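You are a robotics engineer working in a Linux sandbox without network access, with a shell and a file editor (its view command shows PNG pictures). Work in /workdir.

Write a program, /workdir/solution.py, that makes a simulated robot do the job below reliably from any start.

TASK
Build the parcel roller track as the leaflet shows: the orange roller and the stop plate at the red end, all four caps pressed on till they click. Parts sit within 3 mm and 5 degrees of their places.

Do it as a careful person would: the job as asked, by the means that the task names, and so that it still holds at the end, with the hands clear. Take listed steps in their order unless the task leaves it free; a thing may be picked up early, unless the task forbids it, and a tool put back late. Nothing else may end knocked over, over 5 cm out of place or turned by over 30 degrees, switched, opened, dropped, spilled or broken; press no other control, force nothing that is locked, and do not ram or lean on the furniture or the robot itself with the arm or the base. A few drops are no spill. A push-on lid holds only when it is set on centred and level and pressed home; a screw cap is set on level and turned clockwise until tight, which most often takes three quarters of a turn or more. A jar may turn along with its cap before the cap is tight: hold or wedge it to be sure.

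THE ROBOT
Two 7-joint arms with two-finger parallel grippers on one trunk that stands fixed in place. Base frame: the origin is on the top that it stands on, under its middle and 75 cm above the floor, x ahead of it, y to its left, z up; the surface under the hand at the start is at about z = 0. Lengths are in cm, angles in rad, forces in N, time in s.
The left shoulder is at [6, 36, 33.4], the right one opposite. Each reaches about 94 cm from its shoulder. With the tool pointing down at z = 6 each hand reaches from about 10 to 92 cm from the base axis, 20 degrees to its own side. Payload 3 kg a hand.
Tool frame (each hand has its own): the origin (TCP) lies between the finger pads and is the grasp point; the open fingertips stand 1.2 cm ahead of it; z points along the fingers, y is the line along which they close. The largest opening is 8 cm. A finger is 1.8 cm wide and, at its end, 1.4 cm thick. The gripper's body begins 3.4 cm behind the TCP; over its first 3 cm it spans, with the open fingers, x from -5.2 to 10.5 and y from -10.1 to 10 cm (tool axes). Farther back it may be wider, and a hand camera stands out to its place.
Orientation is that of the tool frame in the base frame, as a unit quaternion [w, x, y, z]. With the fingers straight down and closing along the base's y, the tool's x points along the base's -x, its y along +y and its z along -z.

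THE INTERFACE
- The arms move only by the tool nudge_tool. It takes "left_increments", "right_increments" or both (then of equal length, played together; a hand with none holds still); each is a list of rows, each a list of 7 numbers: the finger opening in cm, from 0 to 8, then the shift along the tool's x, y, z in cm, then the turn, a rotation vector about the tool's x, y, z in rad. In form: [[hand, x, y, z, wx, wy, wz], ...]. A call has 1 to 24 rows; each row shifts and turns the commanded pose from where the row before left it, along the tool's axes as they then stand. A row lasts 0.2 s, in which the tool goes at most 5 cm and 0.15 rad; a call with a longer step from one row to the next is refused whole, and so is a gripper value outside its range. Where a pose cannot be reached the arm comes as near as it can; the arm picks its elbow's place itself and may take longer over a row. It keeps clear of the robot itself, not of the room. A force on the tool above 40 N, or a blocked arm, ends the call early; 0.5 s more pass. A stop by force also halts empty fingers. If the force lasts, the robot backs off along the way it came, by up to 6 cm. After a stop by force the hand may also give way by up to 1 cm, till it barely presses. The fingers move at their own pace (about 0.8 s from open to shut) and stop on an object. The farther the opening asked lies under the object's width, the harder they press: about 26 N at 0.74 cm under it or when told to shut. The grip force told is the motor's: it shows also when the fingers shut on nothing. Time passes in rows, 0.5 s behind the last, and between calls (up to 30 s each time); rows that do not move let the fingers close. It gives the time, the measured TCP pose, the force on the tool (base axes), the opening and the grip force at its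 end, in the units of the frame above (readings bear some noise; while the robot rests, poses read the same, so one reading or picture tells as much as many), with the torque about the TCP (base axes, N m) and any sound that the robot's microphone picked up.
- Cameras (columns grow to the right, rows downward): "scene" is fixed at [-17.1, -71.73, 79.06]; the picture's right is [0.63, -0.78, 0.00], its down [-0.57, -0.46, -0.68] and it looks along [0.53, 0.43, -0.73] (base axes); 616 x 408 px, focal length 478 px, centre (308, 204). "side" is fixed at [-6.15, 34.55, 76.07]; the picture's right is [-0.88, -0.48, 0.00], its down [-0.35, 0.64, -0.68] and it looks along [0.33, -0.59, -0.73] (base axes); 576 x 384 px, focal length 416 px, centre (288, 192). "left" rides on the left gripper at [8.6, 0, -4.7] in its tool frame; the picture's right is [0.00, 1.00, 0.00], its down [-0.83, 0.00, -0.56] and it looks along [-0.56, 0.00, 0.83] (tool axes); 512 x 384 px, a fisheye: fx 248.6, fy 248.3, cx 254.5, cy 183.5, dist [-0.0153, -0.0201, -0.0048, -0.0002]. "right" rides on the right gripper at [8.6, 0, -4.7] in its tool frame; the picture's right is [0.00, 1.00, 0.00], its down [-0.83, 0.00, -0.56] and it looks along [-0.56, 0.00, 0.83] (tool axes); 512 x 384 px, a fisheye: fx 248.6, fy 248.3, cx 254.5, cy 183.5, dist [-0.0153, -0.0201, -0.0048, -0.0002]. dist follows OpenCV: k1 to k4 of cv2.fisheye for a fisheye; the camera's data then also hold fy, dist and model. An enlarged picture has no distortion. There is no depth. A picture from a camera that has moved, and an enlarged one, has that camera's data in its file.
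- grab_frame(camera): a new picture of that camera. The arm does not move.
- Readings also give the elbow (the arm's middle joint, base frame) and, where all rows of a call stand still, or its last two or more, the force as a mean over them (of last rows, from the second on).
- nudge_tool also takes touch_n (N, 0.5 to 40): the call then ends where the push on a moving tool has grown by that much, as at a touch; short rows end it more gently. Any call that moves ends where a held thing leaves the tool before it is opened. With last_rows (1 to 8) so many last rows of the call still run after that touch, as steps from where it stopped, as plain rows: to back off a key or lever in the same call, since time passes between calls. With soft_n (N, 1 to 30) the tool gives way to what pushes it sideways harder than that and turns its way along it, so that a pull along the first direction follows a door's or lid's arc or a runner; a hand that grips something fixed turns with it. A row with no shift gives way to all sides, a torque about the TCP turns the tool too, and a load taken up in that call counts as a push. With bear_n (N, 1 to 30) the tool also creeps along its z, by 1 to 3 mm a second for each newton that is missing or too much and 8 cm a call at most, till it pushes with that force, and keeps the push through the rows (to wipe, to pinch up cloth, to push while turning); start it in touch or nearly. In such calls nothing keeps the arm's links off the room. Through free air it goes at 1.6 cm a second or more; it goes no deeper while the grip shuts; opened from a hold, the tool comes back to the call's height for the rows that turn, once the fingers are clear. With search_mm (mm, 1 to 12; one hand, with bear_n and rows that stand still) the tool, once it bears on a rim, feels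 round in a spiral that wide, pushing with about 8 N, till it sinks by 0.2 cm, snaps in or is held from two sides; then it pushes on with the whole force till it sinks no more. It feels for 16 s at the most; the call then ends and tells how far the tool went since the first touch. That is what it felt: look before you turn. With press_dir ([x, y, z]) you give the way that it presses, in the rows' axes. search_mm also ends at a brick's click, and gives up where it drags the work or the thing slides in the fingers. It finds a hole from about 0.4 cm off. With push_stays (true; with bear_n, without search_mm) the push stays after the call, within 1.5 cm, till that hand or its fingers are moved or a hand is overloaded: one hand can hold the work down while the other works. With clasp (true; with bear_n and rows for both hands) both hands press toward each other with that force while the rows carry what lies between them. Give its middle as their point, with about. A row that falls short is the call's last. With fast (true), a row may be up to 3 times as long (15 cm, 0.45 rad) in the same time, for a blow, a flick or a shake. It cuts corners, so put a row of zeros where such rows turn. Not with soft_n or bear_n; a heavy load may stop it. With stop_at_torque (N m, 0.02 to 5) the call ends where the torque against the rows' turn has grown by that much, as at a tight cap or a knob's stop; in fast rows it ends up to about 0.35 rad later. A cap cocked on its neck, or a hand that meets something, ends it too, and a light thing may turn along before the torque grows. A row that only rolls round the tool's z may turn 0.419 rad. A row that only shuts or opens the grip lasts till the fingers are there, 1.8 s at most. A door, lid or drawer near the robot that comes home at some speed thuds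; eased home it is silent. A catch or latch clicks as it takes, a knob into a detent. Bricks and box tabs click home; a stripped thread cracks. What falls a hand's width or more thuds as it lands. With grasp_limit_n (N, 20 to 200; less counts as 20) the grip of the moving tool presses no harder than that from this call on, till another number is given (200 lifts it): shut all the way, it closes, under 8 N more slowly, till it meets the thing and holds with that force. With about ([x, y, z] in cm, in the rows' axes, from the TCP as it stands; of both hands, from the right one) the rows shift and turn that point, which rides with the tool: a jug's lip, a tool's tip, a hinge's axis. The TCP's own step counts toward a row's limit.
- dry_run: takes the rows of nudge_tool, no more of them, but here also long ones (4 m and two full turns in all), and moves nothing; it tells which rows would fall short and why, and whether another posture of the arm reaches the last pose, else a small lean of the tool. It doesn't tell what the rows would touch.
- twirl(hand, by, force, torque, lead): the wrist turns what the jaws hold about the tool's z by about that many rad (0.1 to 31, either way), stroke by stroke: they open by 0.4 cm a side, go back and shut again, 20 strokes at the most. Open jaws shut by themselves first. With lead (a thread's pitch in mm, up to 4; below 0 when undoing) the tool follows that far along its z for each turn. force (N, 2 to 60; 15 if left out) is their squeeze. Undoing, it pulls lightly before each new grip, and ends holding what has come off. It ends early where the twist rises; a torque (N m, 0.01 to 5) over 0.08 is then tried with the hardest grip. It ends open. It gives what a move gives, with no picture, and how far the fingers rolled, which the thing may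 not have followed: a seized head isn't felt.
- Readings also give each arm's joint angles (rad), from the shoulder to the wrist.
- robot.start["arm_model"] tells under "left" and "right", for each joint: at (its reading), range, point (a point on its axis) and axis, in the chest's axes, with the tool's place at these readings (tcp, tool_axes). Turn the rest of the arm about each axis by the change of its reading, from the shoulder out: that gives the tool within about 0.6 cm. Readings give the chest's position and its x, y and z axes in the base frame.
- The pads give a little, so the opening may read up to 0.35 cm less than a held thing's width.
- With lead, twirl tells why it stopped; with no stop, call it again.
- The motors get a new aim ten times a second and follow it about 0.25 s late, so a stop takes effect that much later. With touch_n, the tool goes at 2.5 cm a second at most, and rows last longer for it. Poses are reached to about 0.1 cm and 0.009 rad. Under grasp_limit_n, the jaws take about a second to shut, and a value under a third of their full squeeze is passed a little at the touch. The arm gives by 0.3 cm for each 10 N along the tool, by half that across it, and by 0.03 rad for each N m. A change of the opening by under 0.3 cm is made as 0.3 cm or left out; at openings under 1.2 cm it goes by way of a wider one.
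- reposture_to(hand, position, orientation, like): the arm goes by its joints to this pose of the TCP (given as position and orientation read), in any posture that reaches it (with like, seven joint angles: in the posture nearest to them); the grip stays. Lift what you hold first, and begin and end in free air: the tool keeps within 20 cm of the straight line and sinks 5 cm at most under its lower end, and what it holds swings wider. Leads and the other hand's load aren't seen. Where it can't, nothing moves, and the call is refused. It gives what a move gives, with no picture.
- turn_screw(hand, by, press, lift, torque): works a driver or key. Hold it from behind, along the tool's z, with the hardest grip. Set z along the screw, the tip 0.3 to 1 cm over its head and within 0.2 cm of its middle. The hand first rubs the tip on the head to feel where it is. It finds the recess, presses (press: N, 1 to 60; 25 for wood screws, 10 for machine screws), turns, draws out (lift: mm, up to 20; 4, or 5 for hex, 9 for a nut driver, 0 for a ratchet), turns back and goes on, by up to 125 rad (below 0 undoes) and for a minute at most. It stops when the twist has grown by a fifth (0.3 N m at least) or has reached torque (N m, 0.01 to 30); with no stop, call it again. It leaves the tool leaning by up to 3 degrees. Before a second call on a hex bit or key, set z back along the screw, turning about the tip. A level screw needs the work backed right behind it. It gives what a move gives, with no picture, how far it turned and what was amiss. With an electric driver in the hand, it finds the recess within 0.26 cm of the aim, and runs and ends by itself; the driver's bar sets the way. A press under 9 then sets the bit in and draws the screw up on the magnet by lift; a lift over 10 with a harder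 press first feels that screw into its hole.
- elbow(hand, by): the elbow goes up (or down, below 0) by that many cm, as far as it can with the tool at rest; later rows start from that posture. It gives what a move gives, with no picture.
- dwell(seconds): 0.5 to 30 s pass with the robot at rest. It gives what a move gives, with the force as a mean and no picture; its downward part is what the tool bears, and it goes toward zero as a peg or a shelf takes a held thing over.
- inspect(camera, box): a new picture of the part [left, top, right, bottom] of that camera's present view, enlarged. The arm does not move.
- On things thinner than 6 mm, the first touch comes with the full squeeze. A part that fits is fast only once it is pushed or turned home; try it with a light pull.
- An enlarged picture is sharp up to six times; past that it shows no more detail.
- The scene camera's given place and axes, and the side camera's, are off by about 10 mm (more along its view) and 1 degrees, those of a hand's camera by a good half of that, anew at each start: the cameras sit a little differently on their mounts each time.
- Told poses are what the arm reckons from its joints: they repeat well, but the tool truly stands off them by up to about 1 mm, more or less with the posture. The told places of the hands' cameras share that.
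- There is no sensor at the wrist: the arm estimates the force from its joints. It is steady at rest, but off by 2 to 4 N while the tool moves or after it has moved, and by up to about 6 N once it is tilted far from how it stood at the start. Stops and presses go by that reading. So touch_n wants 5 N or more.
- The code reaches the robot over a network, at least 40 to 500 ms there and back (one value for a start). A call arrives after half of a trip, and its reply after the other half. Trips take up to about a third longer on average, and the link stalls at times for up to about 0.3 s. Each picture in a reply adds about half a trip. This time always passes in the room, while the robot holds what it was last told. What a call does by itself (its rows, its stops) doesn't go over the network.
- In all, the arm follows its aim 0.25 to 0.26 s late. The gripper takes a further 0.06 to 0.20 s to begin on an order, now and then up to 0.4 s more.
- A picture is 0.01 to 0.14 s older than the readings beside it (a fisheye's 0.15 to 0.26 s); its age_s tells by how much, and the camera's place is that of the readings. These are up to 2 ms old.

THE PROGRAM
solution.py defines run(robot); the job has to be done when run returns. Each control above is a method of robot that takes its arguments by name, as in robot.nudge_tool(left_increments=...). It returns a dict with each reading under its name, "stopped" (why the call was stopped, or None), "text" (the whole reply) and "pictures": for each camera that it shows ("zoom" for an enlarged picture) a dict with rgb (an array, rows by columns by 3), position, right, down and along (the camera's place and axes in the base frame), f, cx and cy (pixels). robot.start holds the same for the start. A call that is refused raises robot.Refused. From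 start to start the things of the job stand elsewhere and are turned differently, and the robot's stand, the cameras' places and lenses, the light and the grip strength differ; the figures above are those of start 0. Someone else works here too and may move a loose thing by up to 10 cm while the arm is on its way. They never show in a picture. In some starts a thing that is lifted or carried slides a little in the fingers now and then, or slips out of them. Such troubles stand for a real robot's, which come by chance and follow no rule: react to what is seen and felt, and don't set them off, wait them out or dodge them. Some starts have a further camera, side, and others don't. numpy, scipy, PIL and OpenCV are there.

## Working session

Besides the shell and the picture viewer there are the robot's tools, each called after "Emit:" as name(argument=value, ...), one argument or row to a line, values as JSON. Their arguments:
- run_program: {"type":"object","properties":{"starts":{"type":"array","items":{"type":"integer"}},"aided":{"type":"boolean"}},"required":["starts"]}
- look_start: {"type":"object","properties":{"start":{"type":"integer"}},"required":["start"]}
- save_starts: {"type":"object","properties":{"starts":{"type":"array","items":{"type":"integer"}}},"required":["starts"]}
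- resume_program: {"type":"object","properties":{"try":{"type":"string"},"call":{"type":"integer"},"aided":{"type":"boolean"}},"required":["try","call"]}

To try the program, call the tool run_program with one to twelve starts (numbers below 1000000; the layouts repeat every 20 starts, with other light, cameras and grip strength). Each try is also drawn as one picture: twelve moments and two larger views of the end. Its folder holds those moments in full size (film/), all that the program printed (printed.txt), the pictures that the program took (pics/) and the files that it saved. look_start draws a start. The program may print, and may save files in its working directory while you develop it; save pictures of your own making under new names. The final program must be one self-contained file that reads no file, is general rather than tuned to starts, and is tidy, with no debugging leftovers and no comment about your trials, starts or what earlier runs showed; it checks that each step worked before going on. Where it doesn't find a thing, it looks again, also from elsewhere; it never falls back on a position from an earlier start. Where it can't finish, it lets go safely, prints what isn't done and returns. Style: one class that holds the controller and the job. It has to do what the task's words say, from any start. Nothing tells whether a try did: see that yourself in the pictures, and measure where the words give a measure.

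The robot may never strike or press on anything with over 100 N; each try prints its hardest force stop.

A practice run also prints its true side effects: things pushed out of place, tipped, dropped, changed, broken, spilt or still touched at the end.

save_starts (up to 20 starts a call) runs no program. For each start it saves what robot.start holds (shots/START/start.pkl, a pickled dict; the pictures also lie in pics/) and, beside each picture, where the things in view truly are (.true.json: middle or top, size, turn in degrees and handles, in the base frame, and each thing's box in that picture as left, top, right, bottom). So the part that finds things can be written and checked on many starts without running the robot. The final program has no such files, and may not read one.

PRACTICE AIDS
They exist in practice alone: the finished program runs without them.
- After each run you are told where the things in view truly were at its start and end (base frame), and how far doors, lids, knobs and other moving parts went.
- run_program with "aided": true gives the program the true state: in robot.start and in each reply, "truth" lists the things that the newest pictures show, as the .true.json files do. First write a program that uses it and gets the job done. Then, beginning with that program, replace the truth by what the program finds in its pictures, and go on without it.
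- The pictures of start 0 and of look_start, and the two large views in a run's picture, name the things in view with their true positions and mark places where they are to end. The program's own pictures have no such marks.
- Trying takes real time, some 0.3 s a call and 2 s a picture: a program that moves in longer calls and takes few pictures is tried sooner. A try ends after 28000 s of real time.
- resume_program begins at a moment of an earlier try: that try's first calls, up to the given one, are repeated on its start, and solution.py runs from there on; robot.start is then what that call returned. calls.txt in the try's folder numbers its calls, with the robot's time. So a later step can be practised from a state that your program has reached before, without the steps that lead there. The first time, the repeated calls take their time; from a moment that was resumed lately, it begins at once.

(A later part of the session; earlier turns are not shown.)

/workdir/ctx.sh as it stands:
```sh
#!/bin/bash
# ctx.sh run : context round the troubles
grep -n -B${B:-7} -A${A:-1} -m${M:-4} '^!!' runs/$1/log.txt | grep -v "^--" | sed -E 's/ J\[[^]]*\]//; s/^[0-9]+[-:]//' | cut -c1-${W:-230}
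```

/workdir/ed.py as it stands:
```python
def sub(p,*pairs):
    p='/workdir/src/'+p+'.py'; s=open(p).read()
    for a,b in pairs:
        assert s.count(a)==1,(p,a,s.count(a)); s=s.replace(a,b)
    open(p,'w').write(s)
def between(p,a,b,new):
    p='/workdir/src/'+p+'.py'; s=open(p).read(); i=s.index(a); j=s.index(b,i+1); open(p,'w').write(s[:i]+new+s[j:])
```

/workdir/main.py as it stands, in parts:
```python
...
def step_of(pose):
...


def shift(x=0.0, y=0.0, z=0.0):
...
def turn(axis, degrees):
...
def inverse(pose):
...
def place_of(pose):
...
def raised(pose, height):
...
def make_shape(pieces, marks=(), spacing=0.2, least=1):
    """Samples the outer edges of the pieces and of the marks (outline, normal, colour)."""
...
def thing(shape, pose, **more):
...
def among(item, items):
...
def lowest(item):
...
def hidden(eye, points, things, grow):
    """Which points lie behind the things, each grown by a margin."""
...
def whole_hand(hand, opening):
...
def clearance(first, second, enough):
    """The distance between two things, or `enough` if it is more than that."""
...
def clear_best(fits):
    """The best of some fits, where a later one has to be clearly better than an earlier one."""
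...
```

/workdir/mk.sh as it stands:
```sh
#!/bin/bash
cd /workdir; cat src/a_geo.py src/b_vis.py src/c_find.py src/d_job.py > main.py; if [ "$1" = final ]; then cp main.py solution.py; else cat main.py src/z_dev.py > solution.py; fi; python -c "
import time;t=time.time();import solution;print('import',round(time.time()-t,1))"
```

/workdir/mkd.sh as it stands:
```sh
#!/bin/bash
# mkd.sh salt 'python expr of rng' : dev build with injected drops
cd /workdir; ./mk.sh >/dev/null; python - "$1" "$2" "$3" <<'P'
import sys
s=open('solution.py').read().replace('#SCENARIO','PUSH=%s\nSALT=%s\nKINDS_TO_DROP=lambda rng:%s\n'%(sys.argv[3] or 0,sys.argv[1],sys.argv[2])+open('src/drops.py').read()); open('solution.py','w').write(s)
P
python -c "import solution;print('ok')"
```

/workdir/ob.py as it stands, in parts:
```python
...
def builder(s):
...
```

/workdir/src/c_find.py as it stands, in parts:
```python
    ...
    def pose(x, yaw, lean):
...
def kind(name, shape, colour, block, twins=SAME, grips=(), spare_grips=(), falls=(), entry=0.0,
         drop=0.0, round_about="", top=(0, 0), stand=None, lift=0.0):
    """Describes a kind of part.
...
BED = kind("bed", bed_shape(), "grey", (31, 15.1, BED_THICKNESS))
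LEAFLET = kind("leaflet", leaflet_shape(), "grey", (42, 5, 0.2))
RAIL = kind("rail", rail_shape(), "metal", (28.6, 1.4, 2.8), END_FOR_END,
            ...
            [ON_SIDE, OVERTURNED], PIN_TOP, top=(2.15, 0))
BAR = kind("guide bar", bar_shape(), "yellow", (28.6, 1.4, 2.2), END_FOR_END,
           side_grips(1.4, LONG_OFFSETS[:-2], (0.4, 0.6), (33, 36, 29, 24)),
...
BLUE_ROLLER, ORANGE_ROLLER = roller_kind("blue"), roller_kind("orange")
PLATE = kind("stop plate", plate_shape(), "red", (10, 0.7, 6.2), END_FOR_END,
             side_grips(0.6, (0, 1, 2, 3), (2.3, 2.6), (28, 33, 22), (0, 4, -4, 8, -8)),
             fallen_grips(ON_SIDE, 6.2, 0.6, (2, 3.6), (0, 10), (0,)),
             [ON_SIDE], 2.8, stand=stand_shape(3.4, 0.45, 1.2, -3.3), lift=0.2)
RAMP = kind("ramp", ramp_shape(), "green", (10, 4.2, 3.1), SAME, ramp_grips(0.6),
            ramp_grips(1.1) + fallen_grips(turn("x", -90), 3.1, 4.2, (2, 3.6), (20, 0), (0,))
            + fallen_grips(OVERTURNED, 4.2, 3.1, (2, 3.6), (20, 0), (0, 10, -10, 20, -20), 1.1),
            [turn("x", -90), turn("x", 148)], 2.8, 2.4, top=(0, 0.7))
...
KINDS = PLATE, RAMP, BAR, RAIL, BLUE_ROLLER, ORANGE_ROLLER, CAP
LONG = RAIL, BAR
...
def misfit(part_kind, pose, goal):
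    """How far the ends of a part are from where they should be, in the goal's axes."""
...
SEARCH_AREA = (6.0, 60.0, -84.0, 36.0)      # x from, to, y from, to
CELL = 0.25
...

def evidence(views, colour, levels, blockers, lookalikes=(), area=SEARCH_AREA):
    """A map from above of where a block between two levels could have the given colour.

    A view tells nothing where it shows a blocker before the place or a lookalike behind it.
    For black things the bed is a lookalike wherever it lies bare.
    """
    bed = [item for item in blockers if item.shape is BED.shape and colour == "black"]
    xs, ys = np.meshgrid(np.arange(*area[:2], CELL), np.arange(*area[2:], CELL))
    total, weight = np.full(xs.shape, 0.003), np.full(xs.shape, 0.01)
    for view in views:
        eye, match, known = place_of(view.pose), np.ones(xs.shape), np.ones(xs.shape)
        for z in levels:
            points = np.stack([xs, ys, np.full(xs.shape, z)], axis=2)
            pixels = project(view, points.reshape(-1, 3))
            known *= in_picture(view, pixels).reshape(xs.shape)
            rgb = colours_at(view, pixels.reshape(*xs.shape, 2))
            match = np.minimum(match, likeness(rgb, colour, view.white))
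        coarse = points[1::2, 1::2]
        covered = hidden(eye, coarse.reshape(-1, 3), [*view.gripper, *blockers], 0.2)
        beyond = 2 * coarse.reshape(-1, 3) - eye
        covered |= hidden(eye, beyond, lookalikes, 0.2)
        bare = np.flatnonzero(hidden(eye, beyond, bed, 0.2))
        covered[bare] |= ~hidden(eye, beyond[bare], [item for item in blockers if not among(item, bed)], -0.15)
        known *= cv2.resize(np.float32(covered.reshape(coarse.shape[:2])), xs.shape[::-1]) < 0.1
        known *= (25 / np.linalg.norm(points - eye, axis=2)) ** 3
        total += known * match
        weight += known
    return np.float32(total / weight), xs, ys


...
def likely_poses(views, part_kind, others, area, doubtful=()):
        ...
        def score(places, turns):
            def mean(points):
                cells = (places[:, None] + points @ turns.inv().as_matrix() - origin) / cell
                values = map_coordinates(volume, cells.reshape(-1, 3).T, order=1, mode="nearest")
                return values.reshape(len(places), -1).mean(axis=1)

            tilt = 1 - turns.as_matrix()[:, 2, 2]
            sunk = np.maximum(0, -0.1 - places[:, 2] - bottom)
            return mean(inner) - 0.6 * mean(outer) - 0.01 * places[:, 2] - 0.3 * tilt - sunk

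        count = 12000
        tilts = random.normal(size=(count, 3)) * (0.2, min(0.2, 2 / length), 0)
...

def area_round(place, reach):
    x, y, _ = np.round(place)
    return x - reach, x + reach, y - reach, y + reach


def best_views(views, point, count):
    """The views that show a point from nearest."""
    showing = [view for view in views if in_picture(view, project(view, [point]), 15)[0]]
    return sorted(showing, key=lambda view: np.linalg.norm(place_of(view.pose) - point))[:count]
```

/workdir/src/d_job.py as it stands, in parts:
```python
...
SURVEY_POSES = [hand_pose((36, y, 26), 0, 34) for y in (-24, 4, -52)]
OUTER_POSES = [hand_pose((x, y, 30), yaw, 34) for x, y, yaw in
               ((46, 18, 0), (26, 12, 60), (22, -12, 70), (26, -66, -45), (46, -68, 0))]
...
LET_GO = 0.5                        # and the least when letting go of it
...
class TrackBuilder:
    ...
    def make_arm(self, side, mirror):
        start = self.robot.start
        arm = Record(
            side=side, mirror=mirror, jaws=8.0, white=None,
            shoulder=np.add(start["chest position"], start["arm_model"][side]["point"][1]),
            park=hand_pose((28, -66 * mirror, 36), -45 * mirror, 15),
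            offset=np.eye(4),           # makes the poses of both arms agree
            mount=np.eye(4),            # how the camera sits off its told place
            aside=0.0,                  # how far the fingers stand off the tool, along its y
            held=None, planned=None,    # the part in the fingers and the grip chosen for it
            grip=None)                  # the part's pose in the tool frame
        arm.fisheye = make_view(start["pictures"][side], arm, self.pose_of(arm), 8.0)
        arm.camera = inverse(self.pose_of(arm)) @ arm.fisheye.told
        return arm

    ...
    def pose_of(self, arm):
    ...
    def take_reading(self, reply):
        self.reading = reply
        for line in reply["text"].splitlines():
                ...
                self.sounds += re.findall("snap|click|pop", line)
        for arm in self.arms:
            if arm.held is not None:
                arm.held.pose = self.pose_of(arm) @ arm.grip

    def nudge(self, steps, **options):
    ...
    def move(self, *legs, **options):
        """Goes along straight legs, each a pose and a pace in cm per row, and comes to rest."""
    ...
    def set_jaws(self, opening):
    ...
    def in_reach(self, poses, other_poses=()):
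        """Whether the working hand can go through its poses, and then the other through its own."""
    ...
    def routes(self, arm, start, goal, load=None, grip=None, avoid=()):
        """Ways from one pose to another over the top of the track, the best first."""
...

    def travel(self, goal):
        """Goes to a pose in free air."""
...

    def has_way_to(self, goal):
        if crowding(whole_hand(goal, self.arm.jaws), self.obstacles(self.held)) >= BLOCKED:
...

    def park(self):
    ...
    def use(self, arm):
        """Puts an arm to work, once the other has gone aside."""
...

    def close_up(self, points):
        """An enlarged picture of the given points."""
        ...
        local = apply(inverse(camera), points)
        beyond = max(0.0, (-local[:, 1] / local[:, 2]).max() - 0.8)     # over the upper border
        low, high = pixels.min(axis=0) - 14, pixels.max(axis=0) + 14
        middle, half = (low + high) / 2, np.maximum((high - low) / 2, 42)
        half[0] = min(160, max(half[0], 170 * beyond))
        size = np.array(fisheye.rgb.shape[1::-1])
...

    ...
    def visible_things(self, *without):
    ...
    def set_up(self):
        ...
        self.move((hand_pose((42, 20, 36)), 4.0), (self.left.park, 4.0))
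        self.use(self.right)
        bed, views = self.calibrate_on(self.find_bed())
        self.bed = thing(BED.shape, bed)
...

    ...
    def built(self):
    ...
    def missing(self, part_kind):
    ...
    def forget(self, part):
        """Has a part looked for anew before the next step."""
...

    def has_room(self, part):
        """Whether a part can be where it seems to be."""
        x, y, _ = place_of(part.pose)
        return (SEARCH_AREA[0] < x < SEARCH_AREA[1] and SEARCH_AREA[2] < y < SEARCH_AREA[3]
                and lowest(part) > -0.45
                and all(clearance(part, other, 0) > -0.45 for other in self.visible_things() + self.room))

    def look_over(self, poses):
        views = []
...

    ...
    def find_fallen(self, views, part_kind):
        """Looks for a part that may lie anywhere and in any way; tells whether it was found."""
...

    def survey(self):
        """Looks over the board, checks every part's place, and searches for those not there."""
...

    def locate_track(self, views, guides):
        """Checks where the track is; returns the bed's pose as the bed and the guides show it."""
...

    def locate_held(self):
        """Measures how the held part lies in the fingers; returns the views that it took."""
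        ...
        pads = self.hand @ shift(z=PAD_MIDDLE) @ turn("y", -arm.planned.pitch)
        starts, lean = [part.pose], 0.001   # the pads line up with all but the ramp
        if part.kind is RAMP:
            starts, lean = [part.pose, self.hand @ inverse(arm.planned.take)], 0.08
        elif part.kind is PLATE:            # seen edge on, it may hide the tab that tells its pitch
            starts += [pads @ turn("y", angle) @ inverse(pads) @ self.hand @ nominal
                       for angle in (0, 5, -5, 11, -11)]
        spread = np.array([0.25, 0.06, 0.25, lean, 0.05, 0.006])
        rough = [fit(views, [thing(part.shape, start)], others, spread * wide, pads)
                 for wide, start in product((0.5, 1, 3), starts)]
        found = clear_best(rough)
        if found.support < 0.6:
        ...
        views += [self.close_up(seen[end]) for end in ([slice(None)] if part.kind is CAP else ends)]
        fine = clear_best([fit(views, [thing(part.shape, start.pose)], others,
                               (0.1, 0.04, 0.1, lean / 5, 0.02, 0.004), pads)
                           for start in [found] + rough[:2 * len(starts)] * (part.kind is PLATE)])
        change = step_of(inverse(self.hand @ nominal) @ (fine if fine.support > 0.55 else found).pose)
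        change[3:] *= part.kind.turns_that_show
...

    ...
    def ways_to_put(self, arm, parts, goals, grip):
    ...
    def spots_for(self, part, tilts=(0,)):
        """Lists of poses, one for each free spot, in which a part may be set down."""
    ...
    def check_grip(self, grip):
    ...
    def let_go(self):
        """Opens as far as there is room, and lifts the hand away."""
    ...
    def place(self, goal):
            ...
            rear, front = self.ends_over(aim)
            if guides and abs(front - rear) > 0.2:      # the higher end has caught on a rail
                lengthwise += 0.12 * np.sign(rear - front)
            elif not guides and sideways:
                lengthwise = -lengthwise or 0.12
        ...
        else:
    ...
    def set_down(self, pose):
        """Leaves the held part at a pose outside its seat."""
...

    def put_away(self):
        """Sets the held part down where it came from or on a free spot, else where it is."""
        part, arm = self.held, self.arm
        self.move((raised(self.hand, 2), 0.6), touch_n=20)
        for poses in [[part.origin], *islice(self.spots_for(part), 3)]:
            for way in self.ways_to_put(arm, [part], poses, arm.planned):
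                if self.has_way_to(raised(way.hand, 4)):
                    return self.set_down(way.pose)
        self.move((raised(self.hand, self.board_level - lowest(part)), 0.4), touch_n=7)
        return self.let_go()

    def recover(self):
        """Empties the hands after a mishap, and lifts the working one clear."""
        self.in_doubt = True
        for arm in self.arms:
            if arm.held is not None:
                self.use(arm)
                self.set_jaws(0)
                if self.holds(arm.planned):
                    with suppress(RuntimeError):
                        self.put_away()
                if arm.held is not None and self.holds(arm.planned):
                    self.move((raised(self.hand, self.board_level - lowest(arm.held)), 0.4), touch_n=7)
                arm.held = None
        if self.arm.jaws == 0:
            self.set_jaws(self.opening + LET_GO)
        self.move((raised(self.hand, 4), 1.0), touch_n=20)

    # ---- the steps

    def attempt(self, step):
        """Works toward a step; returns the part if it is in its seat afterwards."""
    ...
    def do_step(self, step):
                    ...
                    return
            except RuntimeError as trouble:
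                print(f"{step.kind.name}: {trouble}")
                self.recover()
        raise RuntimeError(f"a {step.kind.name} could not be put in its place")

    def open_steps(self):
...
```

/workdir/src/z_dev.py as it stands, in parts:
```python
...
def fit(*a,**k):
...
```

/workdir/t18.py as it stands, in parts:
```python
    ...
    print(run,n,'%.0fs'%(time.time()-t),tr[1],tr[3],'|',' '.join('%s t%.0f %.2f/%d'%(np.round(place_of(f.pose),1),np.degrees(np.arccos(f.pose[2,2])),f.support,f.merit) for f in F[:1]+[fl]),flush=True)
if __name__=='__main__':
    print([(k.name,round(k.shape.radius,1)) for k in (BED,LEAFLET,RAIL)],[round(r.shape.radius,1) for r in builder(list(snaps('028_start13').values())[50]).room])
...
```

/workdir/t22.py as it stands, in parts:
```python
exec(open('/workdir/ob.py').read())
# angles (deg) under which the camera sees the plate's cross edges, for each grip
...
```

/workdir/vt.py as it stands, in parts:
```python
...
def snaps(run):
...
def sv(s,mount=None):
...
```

```bash
cd /workdir && cp -r src old/src_029 && python - <<'P'
from ed import *
between('d_job','        starts, lean = [part.pose], 0.001','        found = clear_best(rough)','''        starts, lean = [part.pose], 0.001   # the pads line up with all but the ramp
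        if part.kind is RAMP:
            starts, lean = [part.pose, self.hand @ inverse(arm.planned.take)], 0.08
        spreads = np.outer((0.5, 1, 3), (0.25, 0.06, 0.25, lean, 0.05, 0.006))
        narrow = np.array([0.1, 0.04, 0.1, lean / 5, 0.02, 0.004])
        if part.kind is PLATE:              # seen edge on, it tells little about its pitch
            spreads[:, 4] = narrow[4] = 0.01
        rough = [fit(views, [thing(part.shape, start)], others, spread, pads)
                 for spread, start in product(spreads, starts)]
''')
between('d_job','        fine = clear_best([fit(views','        change = step_of(inverse(self.hand @ nominal)','''        fine = clear_best([fit(views, [thing(part.shape, start.pose)], others, narrow, pads)
                           for start in [found] + rough * (part.kind is PLATE)])
''')
sub('d_job',("if guides and abs(front - rear) > 0.2:      # the higher end has caught on a rail",
"if guides and abs(front - rear) > 0.2 and max(front, rear) > part.kind.entry - 0.8:"),
("                lengthwise += 0.12 * np.sign(rear - front)\n","                lengthwise += 0.12 * np.sign(rear - front)      # away from the end that caught\n"))
P
cat > t12.py <<'P'
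exec(open('/workdir/ob.py').read())
def replay(run,kindname,maxn=99,chain=True):
    S=snaps(run); N=sorted(S); out=[]; g=None
    for i,n in enumerate(N):
        s=S[n]
        if s['why']!='locate_held' or not any(k==kindname and st=='held' for k,p,st in s['parts']): continue
        V=[sv(s)]+[sv(S[m]) for m in N[i+1:i+3] if S[m]['why']=='close_up']
        b=builder(s); part=[p for p in b.parts if p.state=='held'][0]; A=b.arm; A.held=part; A.grip=g if chain and g is not None else s['grip']
        if not out: g0=s['grip']; h=inverse(g0); pitch=Rotation.from_matrix((h@turn('y',180))[:3,:3]).as_euler('ZYX',degrees=True)[1]
        part.pose=s["hand"]@A.grip; A.planned=Record(hold=inverse(g0),take=inverse(g0),pitch=pitch,width=s['opening'],span=s['opening'])
        class B(TrackBuilder):
            hand=s['hand']; opening=s['opening']
        b.__class__=B; it=iter(V); b.look=lambda *a:next(it); b.close_up=lambda *a:next(it)
        try: b.locate_held()
        except Exception as e: print(n,e); continue
        g=A.grip
        key=kindname.split()[0] if kindname!='guide bar' else 'bar'
        t=min([t for t in S[N[i+1]]['truth'] if key in t[0]],key=lambda t:np.linalg.norm(t[1]-place_of(part.pose)))
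        ch=step_of(A.planned.hold@A.grip)
        print(run,n,'err',(place_of(part.pose)-t[1]).round(2),'tilt %.1f/%s'%(np.degrees(np.arccos(part.pose[2,2])),t[3]),'slid',ch[:3].round(2),np.degrees(ch[4]).round(1),flush=True); out.append(n)
        if len(out)>=maxn: break
if __name__=='__main__':
    for r in sys.argv[2:]: replay(r,'stop plate',int(sys.argv[1]))
P
nproc; (python t12.py 8 029_start16 025_start4 > o1.txt &  python t12.py 2 025_start0 025_start1 025_start2 025_start5 026_start2 026_start3 027_start4 027_start6 027_start7 027_start8 027_start9 027_start10 028_start13 028_start14 029_start15 029_start17 > o2.txt; wait); cat o1.txt o2.txt
```

```text
2
029_start16 446 err [-0.02  0.14  0.02] tilt 0.3/0 slid [-0.15  0.01  0.  ] -0.4
029_start16 452 err [ 0.02  0.14 -0.02] tilt 7.5/9 slid [-0.28  0.    0.12] 0.4
029_start16 457 err [0.01 0.15 0.06] tilt 1.4/0 slid [-0.24  0.    0.14] 0.3
029_start16 463 err [-0.05  0.13  0.05] tilt 7.3/9 slid [-0.24  0.01  0.13] 0.3
029_start16 468 err [ 0.02  0.18 -0.02] tilt 1.9/2 slid [-0.19  0.    0.09] 1.7
029_start16 475 err [-0.05  0.17  0.01] tilt 1.1/0 slid [-0.25  0.03  0.13] 0.1
029_start16 480 err [-0.01  0.2  -0.02] tilt 0.3/1 slid [-0.21  0.01  0.1 ] 0.2
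029_start16 487 err [-0.04  0.19  0.05] tilt 7.4/9 slid [-0.27  0.01  0.12] 0.2
025_start4 427 err [-0.03  0.11  0.06] tilt 1.3/1 slid [-0.14  0.04  0.02] 1.2
025_start4 433 err [0.04 0.06 0.1 ] tilt 7.5/7 slid [-0.27 -0.    0.19] 4.1
025_start4 438 err [0.02 0.09 0.09] tilt 3.5/4 slid [-0.14  0.01  0.12] 1.3
025_start4 444 err [-0.01  0.08  0.04] tilt 4.2/4 slid [-0.13  0.03  0.06] 0.8
025_start4 449 err [0.04 0.07 0.06] tilt 2.6/3 slid [-0.14  0.03  0.08] 0.7
025_start4 455 err [-0.03  0.03  0.13] tilt 5.1/5 slid [-0.13 -0.01  0.07] 0.6
025_start4 460 err [-0.04  0.06  0.09] tilt 0.1/0 slid [-0.15  0.02  0.04] 0.6
025_start4 466 err [-0.04  0.13  0.05] tilt 0.9/1 slid [-0.14  0.02  0.07] 0.6
025_start0 359 err [ 0.05 -0.13  0.02] tilt 0.1/0 slid [ 0.11 -0.02 -0.02] -0.0
025_start0 365 err [ 0.   -0.14  0.09] tilt 0.2/0 slid [ 0.1   0.   -0.01] 0.1
025_start1 364 err [-0.01  0.16  0.08] tilt 0.5/0 slid [-0.2   0.04  0.18] 0.5
025_start1 370 err [-0.09  0.12  0.03] tilt 1.1/1 slid [-0.17  0.    0.14] 0.3
025_start2 338 err [-0.15 -0.03  0.04] tilt 0.3/0 slid [-0.13 -0.06  0.1 ] 0.4
025_start2 345 err [-0.08 -0.06  0.12] tilt 1.9/2 slid [-0.14 -0.01  0.11] 0.5
025_start5 369 err [ 0.02  0.13 -0.01] tilt 0.8/0 slid [-0.07  0.03  0.08] 0.4
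025_start5 375 err [-0.03  0.14  0.05] tilt 0.4/0 slid [-0.05  0.04  0.1 ] 0.3
026_start2 369 err [-0.12  0.03  0.02] tilt 1.2/1 slid [-0.06  0.01  0.04] 0.6
026_start2 375 err [-0.1  -0.04  0.05] tilt 0.6/0 slid [-0.06 -0.02  0.04] 0.8
026_start3 342 err [ 0.04 -0.01  0.05] tilt 0.4/0 slid [ 0.18  0.02 -0.04] -0.0
026_start3 349 err [ 0.04 -0.06  0.04] tilt 0.1/0 slid [ 0.14 -0.03 -0.04] 0.2
027_start4 341 err [-0.    0.13  0.07] tilt 0.4/0 slid [-0.07  0.01 -0.11] 0.1
027_start4 348 err [0.07 0.07 0.05] tilt 0.3/0 slid [-0.06  0.03 -0.12] 0.1
027_start6 335 err [ 0.02  0.04 -0.  ] tilt 0.4/0 slid [-0.03 -0.03 -0.02] 0.2
027_start6 341 err [0.06 0.05 0.02] tilt 0.2/0 slid [ 0.03 -0.    0.03] 0.2
027_start7 337 err [ 0.04 -0.08  0.08] tilt 1.2/0 slid [ 0.1  -0.02 -0.02] -1.4
027_start7 344 err [ 0.03 -0.1   0.14] tilt 0.5/1 slid [0.11 0.03 0.05] -1.1
027_start8 341 err [-0.08  0.09  0.  ] tilt 0.4/0 slid [-0.16  0.02  0.  ] 0.0
027_start8 347 err [-0.11  0.06  0.01] tilt 0.4/0 slid [-0.17 -0.02  0.03] -0.1
027_start9 337 err [0.14 0.04 0.  ] tilt 0.3/0 slid [0.06 0.01 0.05] -0.1
027_start9 343 err [0.08 0.06 0.08] tilt 0.3/0 slid [0.06 0.01 0.07] 0.1
027_start10 342 err [-0.07  0.05  0.09] tilt 0.6/1 slid [-0.11 -0.    0.03] 0.3
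027_start10 348 err [-0.12  0.05  0.06] tilt 0.1/0 slid [-0.1   0.    0.03] 0.4
028_start13 531 err [-0.03 -0.15  0.08] tilt 0.6/1 slid [ 0.07 -0.05  0.08] -0.6
028_start13 537 err [ 0.02 -0.12  0.02] tilt 1.0/1 slid [ 0.13 -0.04  0.05] 0.3
028_start14 512 err [-0.08 -0.02 -0.  ] tilt 0.6/1 slid [ 0.53 -0.02 -0.94] -0.5
028_start14 518 err [ 0.   -0.11  0.06] tilt 0.0/0 slid [ 0.53 -0.02 -0.91] -0.5
029_start15 448 err [-0.02 -0.04 -0.01] tilt 0.7/0 slid [ 0.07  0.01 -0.07] 0.6
029_start15 454 err [-0.02 -0.03  0.07] tilt 0.2/0 slid [ 0.09  0.   -0.02] 0.4
029_start17 805 err [-0.01  0.14  0.05] tilt 0.1/0 slid [-0.08  0.02 -0.01] -0.0
029_start17 811 err [-0.08  0.16  0.04] tilt 0.2/0 slid [-0.11  0.03 -0.02] -0.2
```

```bash
cd /workdir && python - <<'P'
from ed import *
# A
sub('c_find',('LEAFLET = kind("leaflet"','BARE_BED = make_shape(BED.shape.pieces[:1], spacing=0.5)        # without its pins\nLEAFLET = kind("leaflet"'))
between('d_job','    def has_room(self, part):','    def look_over(','''    def has_room(self, part):
        """Whether a part can be where it seems to be; it may have the bed's pins in it."""
        solid = [thing(BARE_BED, self.bed.pose), *self.visible_things(self.bed), *self.room]
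        return (beyond(SEARCH_AREA, [place_of(part.pose)])[0] == 0 and lowest(part) > -0.45
                and all(clearance(part, other, 0) > -0.45 for other in solid))

''')
# C
sub('c_find',('''def evidence(views''','''def area_round(place, reach):
    x, y, _ = np.round(place)
    return x - reach, x + reach, y - reach, y + reach


def beyond(area, places):
    """How far places lie outside an area."""
    flat = np.asarray(places)[:, :2]
    return np.abs(flat - np.clip(flat, area[::2], area[1::2])).sum(axis=1)


def evidence(views'''),
('''def area_round(place, reach):
    x, y, _ = np.round(place)
    return x - reach, x + reach, y - reach, y + reach


def best_views''','def best_views'),
('''        beyond = 2 * coarse.reshape(-1, 3) - eye
        covered |= hidden(eye, beyond, lookalikes, 0.2)
        bare = np.flatnonzero(hidden(eye, beyond, bed, 0.2))
        covered[bare] |= ~hidden(eye, beyond[bare], [item for item in blockers if not among(item, bed)], -0.15)
''','''        behind = 2 * coarse.reshape(-1, 3) - eye
        covered |= hidden(eye, behind, lookalikes, 0.2)
        bare = np.flatnonzero(hidden(eye, behind, bed, 0.2))
        covered[bare] |= ~hidden(eye, behind[bare], on_bed, -0.15)
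'''),
('''    xs, ys = np.meshgrid(np.arange(*area[:2], CELL)''','''    on_bed = [item for item in blockers if not among(item, bed)]
    xs, ys = np.meshgrid(np.arange(*area[:2], CELL)'''),
('''            sunk = np.maximum(0, -0.1 - places[:, 2] - bottom)
            return mean(inner) - 0.6 * mean(outer) - 0.01 * places[:, 2] - 0.3 * tilt - sunk
''','''            sunk = np.maximum(0, -0.1 - places[:, 2] - bottom)
            astray = beyond(area, places) + beyond(SEARCH_AREA, places)
            return mean(inner) - 0.6 * mean(outer) - 0.01 * places[:, 2] - 0.3 * tilt - sunk - astray
'''))
sub('d_job',('''        beyond = max(0.0, (-local[:, 1] / local[:, 2]).max() - 0.8)     # over the upper border
''','''        above = max(0.0, (-local[:, 1] / local[:, 2]).max() - 0.8)      # over the upper border
'''),('170 * beyond','170 * above'))
# B
between('d_job','    def survey(self):','    def locate_track(','''    def still_there(self, views, part):
        found = fit(best_views(views, place_of(part.pose), 2), [part], self.visible_things(part),
                    (0.12, 0.12, 0.1, 0.004, 0.004, 0.008))
        off = misfit(part.kind, found.pose, part.pose).max()
        if among(part, self.built()):
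            return found.merit >= 0 and off < 0.5
        return found.support > 0.7 and off < 0.8

    def find_missing(self, views):
        """Searches for the parts whose places are not known, if need be from further places."""
        for more in ([], OUTER_POSES):
            if any(map(self.missing, KINDS)):
                self.use(self.right)
                views += self.look_over([pose for pose in more if self.has_way_to(pose)])
            for part_kind in KINDS:
                while self.missing(part_kind) and self.find_fallen(views, part_kind):
                    pass

    def survey(self):
        """Looks over the board, checks every part's place, and searches for those not there.

        The loose parts come first, as a fallen one may hide built ones. Pins hold the long ones.
        """
        self.use(self.right)
        views = self.look_over(SURVEY_POSES)
        self.locate_track(best_views(views, place_of(self.bed.pose), 1), [])
        for part in self.parts:
            if not among(part, self.built()) and not self.still_there(views, part):
                self.forget(part)
        self.find_missing(views)
        undone = [step for step in self.steps if step.part is not None and step.kind not in LONG
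                  and not self.still_there(views, step.part)]
        for step in undone:
            self.forget(step.part)
            step.part = None
        if undone:
            self.find_missing(views)
        self.in_doubt = False

''')
# D
between('d_job','    def travel(self, goal):','    def has_way_to(','''    def unwind(self):
        """Takes an empty hand aside by its joints, which frees a wrist that is at its limits."""
        arm = self.arm
        if arm.held is not None:
            return
        self.move((raised(self.hand, max(0.0, 24 - self.hand[2, 3])), 2.0), touch_n=15)
        self.move((shift(y=-14 * arm.mirror) @ self.hand, 2.0), touch_n=15)
        if self.hand[2, 3] > 20:
            quaternion = np.roll(Rotation.from_matrix(arm.park[:3, :3]).as_quat(), 1)
            with suppress(self.robot.Refused):
                self.take_reading(self.robot.reposture_to(
                    hand=arm.side, position=place_of(arm.park).tolist(),
                    orientation=quaternion.tolist(), like=arm.at_ease))

    def travel(self, goal):
        """Goes to a pose in free air."""
        arm, other = self.arm, self.other(self.arm)
        avoid = whole_hand(self.pose_of(other), self.reading[other.side + "_opening"])
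        for remedy in (None, self.raise_elbow, self.unwind):
            if remedy is not None:
                remedy()
            for way in self.routes(arm, self.hand, goal, arm.held, arm.grip, avoid)[:3]:
                if self.in_reach(way):
                    pace = 4.0 if arm.held is None else 3.0
                    legs = [(way[0], 2.0)] + [(pose, pace) for pose in way[1:-1]] + [(goal, 2.0)]
                    if not self.move(*legs):
                        raise RuntimeError("the arm was stopped on its way")
                    return
        raise RuntimeError("there is no free way")

''')
sub('d_job',('''        self.use(self.right)
        bed, views = self.calibrate_on''','''        for arm in self.arms:
            arm.at_ease = [float(angle) for angle in self.reading[arm.side + "_joint angles"]]
        self.use(self.right)
        bed, views = self.calibrate_on'''),
('''            offset=np.eye(4),           # makes''','''            at_ease=None,               # its joint angles there
            offset=np.eye(4),           # makes'''))
between('d_job','    def recover(self):','    # ---- the steps','''    def recover(self):
        """Empties the hands after a mishap, and lifts the working one clear."""
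        self.in_doubt = True
        for arm in self.arms:
            if arm.held is not None:
                with suppress(RuntimeError):
                    self.use(arm)
                self.arm = arm
                for way_to_empty in (self.put_away, self.lower_here):
                    with suppress(RuntimeError):
                        if arm.held is not None:
                            self.set_jaws(0)
                            self.check_grip(arm.planned)
                            way_to_empty()
                arm.held = None
        if self.arm.jaws == 0:
            self.set_jaws(self.opening + LET_GO)
        self.move((raised(self.hand, 4), 1.0), touch_n=20)

''')
between('d_job','    def put_away(self):','    def recover(self):','''    def put_away(self):
        """Sets the held part down where it came from or on a free spot, if it can."""
        part, arm = self.held, self.arm
        self.move((raised(self.hand, 2), 0.6), touch_n=20)
        for poses in [[part.origin], *islice(self.spots_for(part), 3)]:
            for way in self.ways_to_put(arm, [part], poses, arm.planned):
                if self.has_way_to(raised(way.hand, 4)):
                    self.set_down(way.pose)
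                    return

    def lower_here(self):
        """Lets the held part down on what is under it."""
        self.move((raised(self.hand, self.board_level - lowest(self.held)), 0.4), touch_n=7)
        self.let_go()

''')
sub('d_job',('''            except RuntimeError as trouble:
                print(f"{step.kind.name}: {trouble}")''','''            except (RuntimeError, self.robot.Refused) as trouble:
                print(f"{step.kind.name}: {trouble}")'''),
('''        except RuntimeError as trouble:
            print("Stopped:", trouble)
        with suppress(RuntimeError):
            self.park()
''','''        except (RuntimeError, self.robot.Refused) as trouble:
            print("Stopped:", trouble)
        for arm in self.arms:
            with suppress(RuntimeError, self.robot.Refused):
                self.arm = arm
                self.park()
'''))
P
sed -n '/def hand_over/,/def hand_for/p' src/d_job.py
```

```text
    def hand_over(self, plan):
        """Passes the held part to the other hand."""
        giver, taker, part = self.arm, plan.put.arm, self.held
        self.move((raised(self.hand, 4), 1.0))
        with suppress(RuntimeError):
            self.locate_held()
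        self.travel(plan.meeting @ plan.take.grip.hold)
        self.check_grip(giver.planned)
        goal = part.pose @ plan.taking
        self.arm, taker.jaws = taker, plan.put.grip.width + HANDOVER_ROOM
        self.travel(goal @ shift(z=-6))
        try:
            if not self.move((goal, 0.6), touch_n=12):
                raise RuntimeError("the other hand met the part too early")
            self.close_on(part, plan.put.grip)
            giver.held, self.arm = None, giver
        finally:                        # the hand that does not keep the part backs off
            self.set_jaws(self.opening + HANDOVER_ROOM)
            self.move((self.hand @ shift(z=-6), 1.0))
        self.use(taker)

    def hand_for(self, seat, height):
```

```bash
cd /workdir && ./mkd.sh 1 '[("rail",str(rng.choice(["travel","align"])),rng.random()),("rail","travel",rng.random()),("guide bar",str(rng.choice(["travel","align","lower"])),rng.random()),("guide bar","travel",rng.uniform(.4,1))]' False
```

```text
ok
```

Emit:
run_program(
  starts=[15,16,17,18],
  aided=true,
)

```text
start 15: the program ran to its end; ended at 1082 s after 760 calls; force stops 1, the hardest at 61 N; side effects: none; picture: runs/030_start15/film.png
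truly, at the start (base frame, cm): slotted rail middle [27.4, -3.3, 2.0], turned 176.0 degrees; yellow guide bar middle [29.8, 6.4, 1.7], turned 0.0 degrees; slotted rail middle [29.8, 1.2, 2.0], turned 0.0 degrees; yellow guide bar middle [32.9, 9.8, 1.7], turned 177.0 degrees; blue roller middle [22.4, -45.6, 2.1], turned -90.0 degrees; blue roller middle [22.4, -58.6, 2.1], turned -90.0 degrees; blue roller middle [37.2, -45.6, 2.1], turned -90.0 degrees; blue roller middle [37.2, -52.1, 2.1], turned -90.0 degrees; orange brake roller middle [22.4, -52.1, 2.1], turned -90.0 degrees; red stop plate middle [40.3, -13.5, 3.9], turned 0.0 degrees; green ramp middle [39.2, -33.0, 2.2], turned 0.0 degrees; push cap middle [34.0, -9.4, 1.5], turned -173.0 degrees; push cap middle [34.8, -15.5, 1.5], turned -90.0 degrees; push cap middle [33.9, -32.9, 1.5], turned -157.0 degrees; push cap middle [34.8, -38.0, 1.5], turned -90.0 degrees; track leaflet middle [55.2, -24.0, 13.3], turned -90.0 degrees
truly, at the end (base frame, cm): slotted rail middle [17.8, -24.1, 2.8], turned -90.0 degrees; yellow guide bar middle [17.8, -24.0, 5.3], turned -90.0 degrees; slotted rail middle [29.5, -24.1, 2.8], turned -90.0 degrees; yellow guide bar middle [29.5, -23.9, 5.3], turned 90.0 degrees; blue roller middle [23.6, -15.5, 3.3], turned -90.0 degrees; blue roller middle [23.7, -24.1, 3.3], turned -90.0 degrees; blue roller middle [23.7, -19.8, 3.3], turned -90.0 degrees; blue roller middle [23.6, -28.4, 3.3], turned -90.0 degrees; orange brake roller middle [23.7, -32.7, 3.3], turned -90.0 degrees; red stop plate middle [23.8, -35.7, 4.5], turned -90.0 degrees; green ramp middle [23.7, -11.4, 3.0], turned -90.0 degrees; push cap middle [17.8, -37.4, 7.3], turned 155.0 degrees; push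 cap middle [17.8, -10.6, 7.3], turned -19.0 degrees; push cap middle [29.4, -37.4, 7.3], turned 164.0 degrees; push cap middle [29.4, -10.6, 7.3], turned -4.0 degrees; washcloth middle [23.0, -79.8, 2.2], its own corners [[21.9, -84.6, 0.3], [29.1, -75.8, 0.3], [19.6, -77.7, 3.9], [13.7, -86.8, 0.3]], 28% lying open
done 15 /15 travel #97 the arm was stopped on its way; align #108 the part slipped in the fingers; travel #156 the part slipped in the fingers; thread #492 the part slipped in the fingers; travel #551 the part slipped in the fingers;

start 16: the program ran to its end; ended at 1325 s after 978 calls; force stops 0; side effects: none; picture: runs/030_start16/film.png
truly, at the start (base frame, cm): slotted rail middle [29.8, -4.0, 2.0], turned 0.0 degrees; yellow guide bar middle [29.8, 6.4, 1.7], turned 0.0 degrees; slotted rail middle [29.8, 1.2, 2.0], turned 0.0 degrees; yellow guide bar middle [32.3, 15.3, 1.7], turned 26.0 degrees; blue roller middle [22.4, -45.6, 2.1], turned -90.0 degrees; blue roller middle [22.4, -58.6, 2.1], turned -90.0 degrees; blue roller middle [37.2, -45.6, 2.1], turned -90.0 degrees; blue roller middle [37.2, -52.1, 2.1], turned -90.0 degrees; orange brake roller middle [22.4, -52.1, 2.1], turned -90.0 degrees; red stop plate middle [40.3, -13.5, 3.9], turned 0.0 degrees; green ramp middle [39.2, -33.0, 2.2], turned 0.0 degrees; push cap middle [34.1, -11.9, 1.5], turned 5.0 degrees; push cap middle [34.2, -17.6, 1.5], turned -154.0 degrees; push cap middle [34.8, -32.5, 1.5], turned -90.0 degrees; push cap middle [34.8, -38.0, 1.5], turned -90.0 degrees; track leaflet middle [55.4, -23.1, 13.3], turned -90.0 degrees
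truly, at the end (base frame, cm): slotted rail middle [17.8, -24.0, 2.8], turned -90.0 degrees; yellow guide bar middle [17.7, -23.9, 5.3], turned 90.0 degrees; slotted rail middle [29.5, -24.1, 2.8], turned -90.0 degrees; yellow guide bar middle [29.5, -23.9, 5.3], turned 90.0 degrees; blue roller middle [23.7, -15.4, 3.3], turned -90.0 degrees; blue roller middle [23.7, -24.1, 3.3], turned -90.0 degrees; blue roller middle [23.7, -19.8, 3.3], turned -90.0 degrees; blue roller middle [23.6, -28.4, 3.3], turned -90.0 degrees; orange brake roller middle [23.6, -32.7, 3.3], turned -90.0 degrees; red stop plate middle [23.6, -35.6, 4.5], turned -90.0 degrees; green ramp middle [23.6, -11.4, 3.0], turned -90.0 degrees; push cap middle [17.8, -37.4, 7.4], turned -40.0 degrees; push cap middle [29.4, -37.4, 7.3], turned 169.0 degrees; push cap middle [29.4, -10.6, 7.3], turned -88.0 degrees; push cap middle [17.8, -10.6, 7.3], turned -20.0 degrees; washcloth middle [23.0, -79.8, 2.2], its own corners [[21.9, -84.6, 0.3], [29.1, -75.8, 0.3], [19.6, -77.7, 3.9], [13.7, -86.8, 0.3]], 28% lying open
done 15 /15 align #106 the part slipped in the fingers; travel #153 the part slipped in the fingers; thread #480 the part slipped in the fingers; travel #533 the part slipped in the fingers; travel #647 the part slipped in the fingers; travel #727 the part slipped in the fingers; pick #790 the part is no longer where it was 0.00/-64;

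start 17: the program ran to its end; ended at 1228 s after 889 calls; force stops 0; side effects: none; picture: runs/030_start17/film.png
truly, at the start (base frame, cm): slotted rail middle [29.8, -4.0, 2.0], turned 0.0 degrees; yellow guide bar middle [29.8, 6.4, 1.7], turned 0.0 degrees; slotted rail middle [29.8, 1.2, 2.0], turned 0.0 degrees; yellow guide bar middle [31.8, 13.5, 1.7], turned 12.0 degrees; blue roller middle [22.4, -45.6, 2.1], turned -90.0 degrees; blue roller middle [22.4, -58.6, 2.1], turned -90.0 degrees; blue roller middle [37.2, -45.6, 2.1], turned -90.0 degrees; blue roller middle [37.2, -52.1, 2.1], turned -90.0 degrees; orange brake roller middle [22.4, -52.1, 2.1], turned -90.0 degrees; red stop plate middle [40.3, -13.5, 3.9], turned 0.0 degrees; green ramp middle [39.2, -33.0, 2.2], turned 0.0 degrees; push cap middle [34.8, -10.0, 1.5], turned -90.0 degrees; push cap middle [36.6, -16.3, 1.5], turned 66.0 degrees; push cap middle [34.8, -32.5, 1.5], turned -90.0 degrees; push cap middle [33.8, -38.1, 1.5], turned -144.0 degrees; track leaflet middle [55.2, -24.0, 13.3], turned -90.0 degrees
truly, at the end (base frame, cm): slotted rail middle [17.8, -24.1, 2.8], turned -90.0 degrees; yellow guide bar middle [29.5, -23.9, 5.3], turned -90.0 degrees; slotted rail middle [29.5, -24.1, 2.8], turned -90.0 degrees; yellow guide bar middle [17.8, -23.9, 5.3], turned 90.0 degrees; blue roller middle [23.7, -15.5, 3.3], turned -90.0 degrees; blue roller middle [23.7, -24.1, 3.3], turned -90.0 degrees; blue roller middle [23.6, -19.8, 3.3], turned -90.0 degrees; blue roller middle [23.6, -28.4, 3.3], turned -90.0 degrees; orange brake roller middle [23.6, -32.7, 3.3], turned -90.0 degrees; red stop plate middle [23.6, -35.6, 4.5], turned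 -90.0 degrees; green ramp middle [23.6, -11.4, 3.0], turned -90.0 degrees; push cap middle [17.8, -37.4, 7.3], turned -168.0 degrees; push cap middle [29.4, -37.4, 7.3], turned 45.0 degrees; push cap middle [17.8, -10.6, 7.3], turned -1.0 degrees; push cap middle [29.4, -10.6, 7.3], turned -58.0 degrees; washcloth middle [23.0, -79.8, 2.2], its own corners [[21.9, -84.6, 0.3], [29.1, -75.8, 0.3], [19.6, -77.7, 3.9], [13.7, -86.8, 0.3]], 28% lying open
done 15 /15 align #106 the part slipped in the fingers; travel #155 the part slipped in the fingers; pick #449 the part is no longer where it was 0.14/-125; pick #486 the part slipped in the fingers; align #597 the part slipped in the fingers; travel #644 the part slipped in the fingers;

start 18: the program ran to its end; ended at 1323 s after 976 calls; force stops 1, the hardest at 64 N; side effects: none; picture: runs/030_start18/film.png
truly, at the start (base frame, cm): slotted rail middle [29.8, -4.0, 2.0], turned 0.0 degrees; yellow guide bar middle [32.4, 7.4, 1.7], turned -174.0 degrees; slotted rail middle [29.8, 1.2, 2.0], turned 0.0 degrees; yellow guide bar middle [29.8, 11.6, 1.7], turned 0.0 degrees; blue roller middle [22.4, -45.6, 2.1], turned -90.0 degrees; blue roller middle [22.4, -58.6, 2.1], turned -90.0 degrees; blue roller middle [37.2, -45.6, 2.1], turned -90.0 degrees; blue roller middle [37.2, -52.1, 2.1], turned -90.0 degrees; orange brake roller middle [22.4, -52.1, 2.1], turned -90.0 degrees; red stop plate middle [40.3, -13.5, 3.9], turned 0.0 degrees; green ramp middle [39.2, -33.0, 2.2], turned 0.0 degrees; push cap middle [34.8, -10.0, 1.5], turned -90.0 degrees; push cap middle [34.8, -15.5, 1.5], turned -90.0 degrees; push cap middle [34.8, -32.5, 1.5], turned -90.0 degrees; push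 cap middle [34.1, -40.1, 1.5], turned 41.0 degrees; track leaflet middle [55.2, -24.0, 13.3], turned -90.0 degrees
truly, at the end (base frame, cm): slotted rail middle [18.1, -23.4, 2.8], turned -82.0 degrees; yellow guide bar middle [18.1, -23.4, 5.3], turned 98.0 degrees; slotted rail middle [29.7, -21.8, 2.8], turned -82.0 degrees; yellow guide bar middle [29.7, -21.8, 5.3], turned -82.0 degrees; blue roller middle [22.7, -14.1, 3.3], turned -82.0 degrees; blue roller middle [23.4, -18.3, 3.3], turned -82.0 degrees; blue roller middle [23.9, -22.6, 3.3], turned -82.0 degrees; blue roller middle [24.6, -26.9, 3.3], turned -82.0 degrees; orange brake roller middle [25.1, -31.1, 3.3], turned -82.0 degrees; red stop plate middle [25.5, -34.1, 4.5], turned -82.0 degrees; green ramp middle [22.1, -10.0, 3.0], turned -82.0 degrees; push cap middle [16.3, -10.2, 7.3], turned -16.0 degrees; push cap middle [31.5, -35.1, 7.3], turned -108.0 degrees; push cap middle [27.8, -8.6, 7.3], turned -4.0 degrees; push cap middle [20.0, -36.7, 7.3], turned 96.0 degrees; washcloth middle [23.0, -79.8, 2.2], its own corners [[21.9, -84.6, 0.3], [29.1, -75.8, 0.3], [19.6, -77.7, 3.9], [13.7, -86.8, 0.3]], 28% lying open
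done 15 /15 travel #101 the part slipped in the fingers; travel #217 the part slipped in the fingers; travel #298 the arm was stopped on its way; align #657 the part slipped in the fingers; travel #704 the part slipped in the fingers; locate_track #792 the track is not where it was 0.49/2 0.; travel #797 the part slipped in the fingers;
```

```bash
cd /workdir; B=12 A=3 M=1 W=250 ./ctx.sh 030_start15; echo; awk '/#270 /{f=1} /#302 /{f=0} f' runs/030_start18/log.txt | cut -c1-250
```

```text
  #80 dry left hand would fall short: row 11, 12, 13, 14 (row 11: the arm would meet the other arm; short by 3.6 cm and 0.227 rad; no clear posture reaches the last pose from here; it does with the tool turned by [-0.192, 0.157, 0.105] rad about the 
  #82 dry left hand would fall short: row 11, 12, 13, 14 (row 11: the arm would meet the other arm; short by 3.1 cm and 0.192 rad; no clear posture reaches the last pose from here; it does with the tool turned by [-0.192, 0.157, 0.087] rad about the 
  #85 104s L[28.30 62.22 35.26][43 16 -0] F[-1 -0 0] op8.00 
  #86 105s L[28.29 65.97 36.01][45 15 -0] F[-2 1 2] op8.00 
workable_plan right rail[27.20 -3.36 1.96] y176.7 t0.0 cost 5.2 take[30.57 -3.56 3.06][-3 36 0] put[17.64 -20.75 3.87][91 36 0] hold[3.38 0.00 1.09][0 36 0] (3.1s)
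  #89 112s R[30.60 -3.54 9.16][-3 36 0] F[1 -2 0] op2.46 
  #92 115s R[30.72 -3.52 6.57][-3 36 -0] F[1 -2 -0] op2.46 
  #93 118s R[30.80 -3.57 3.01][-3 36 -0] F[0 -2 0] op2.46 
  #94 119s R[30.81 -3.58 3.01][-3 36 -0] F[0 -2 0] op1.39 
  #95 121s R[30.79 -3.57 5.47][-3 35 0] F[1 -1 -6] op1.39 
pick True   T[27.4, -3.3, 4.5] y176.0 t0 
  #97 126s R[21.85 -16.89 12.55][76 34 0] F[-1 -3 -4] op1.39 stopped in row 19 (right hand): the force on the tool passed its limit at 61 N (the readings are from after the stop)
!! travel #97 the arm was stopped on its way 
forget attempt rail[20.99 -20.12 11.35] y75.2 t1.8 1.00/249 
rail: the arm was stopped on its way
  #98 126s R[21.99 -16.78 12.55][76 34 1] F[-0 -2 -3] op1.39 
```

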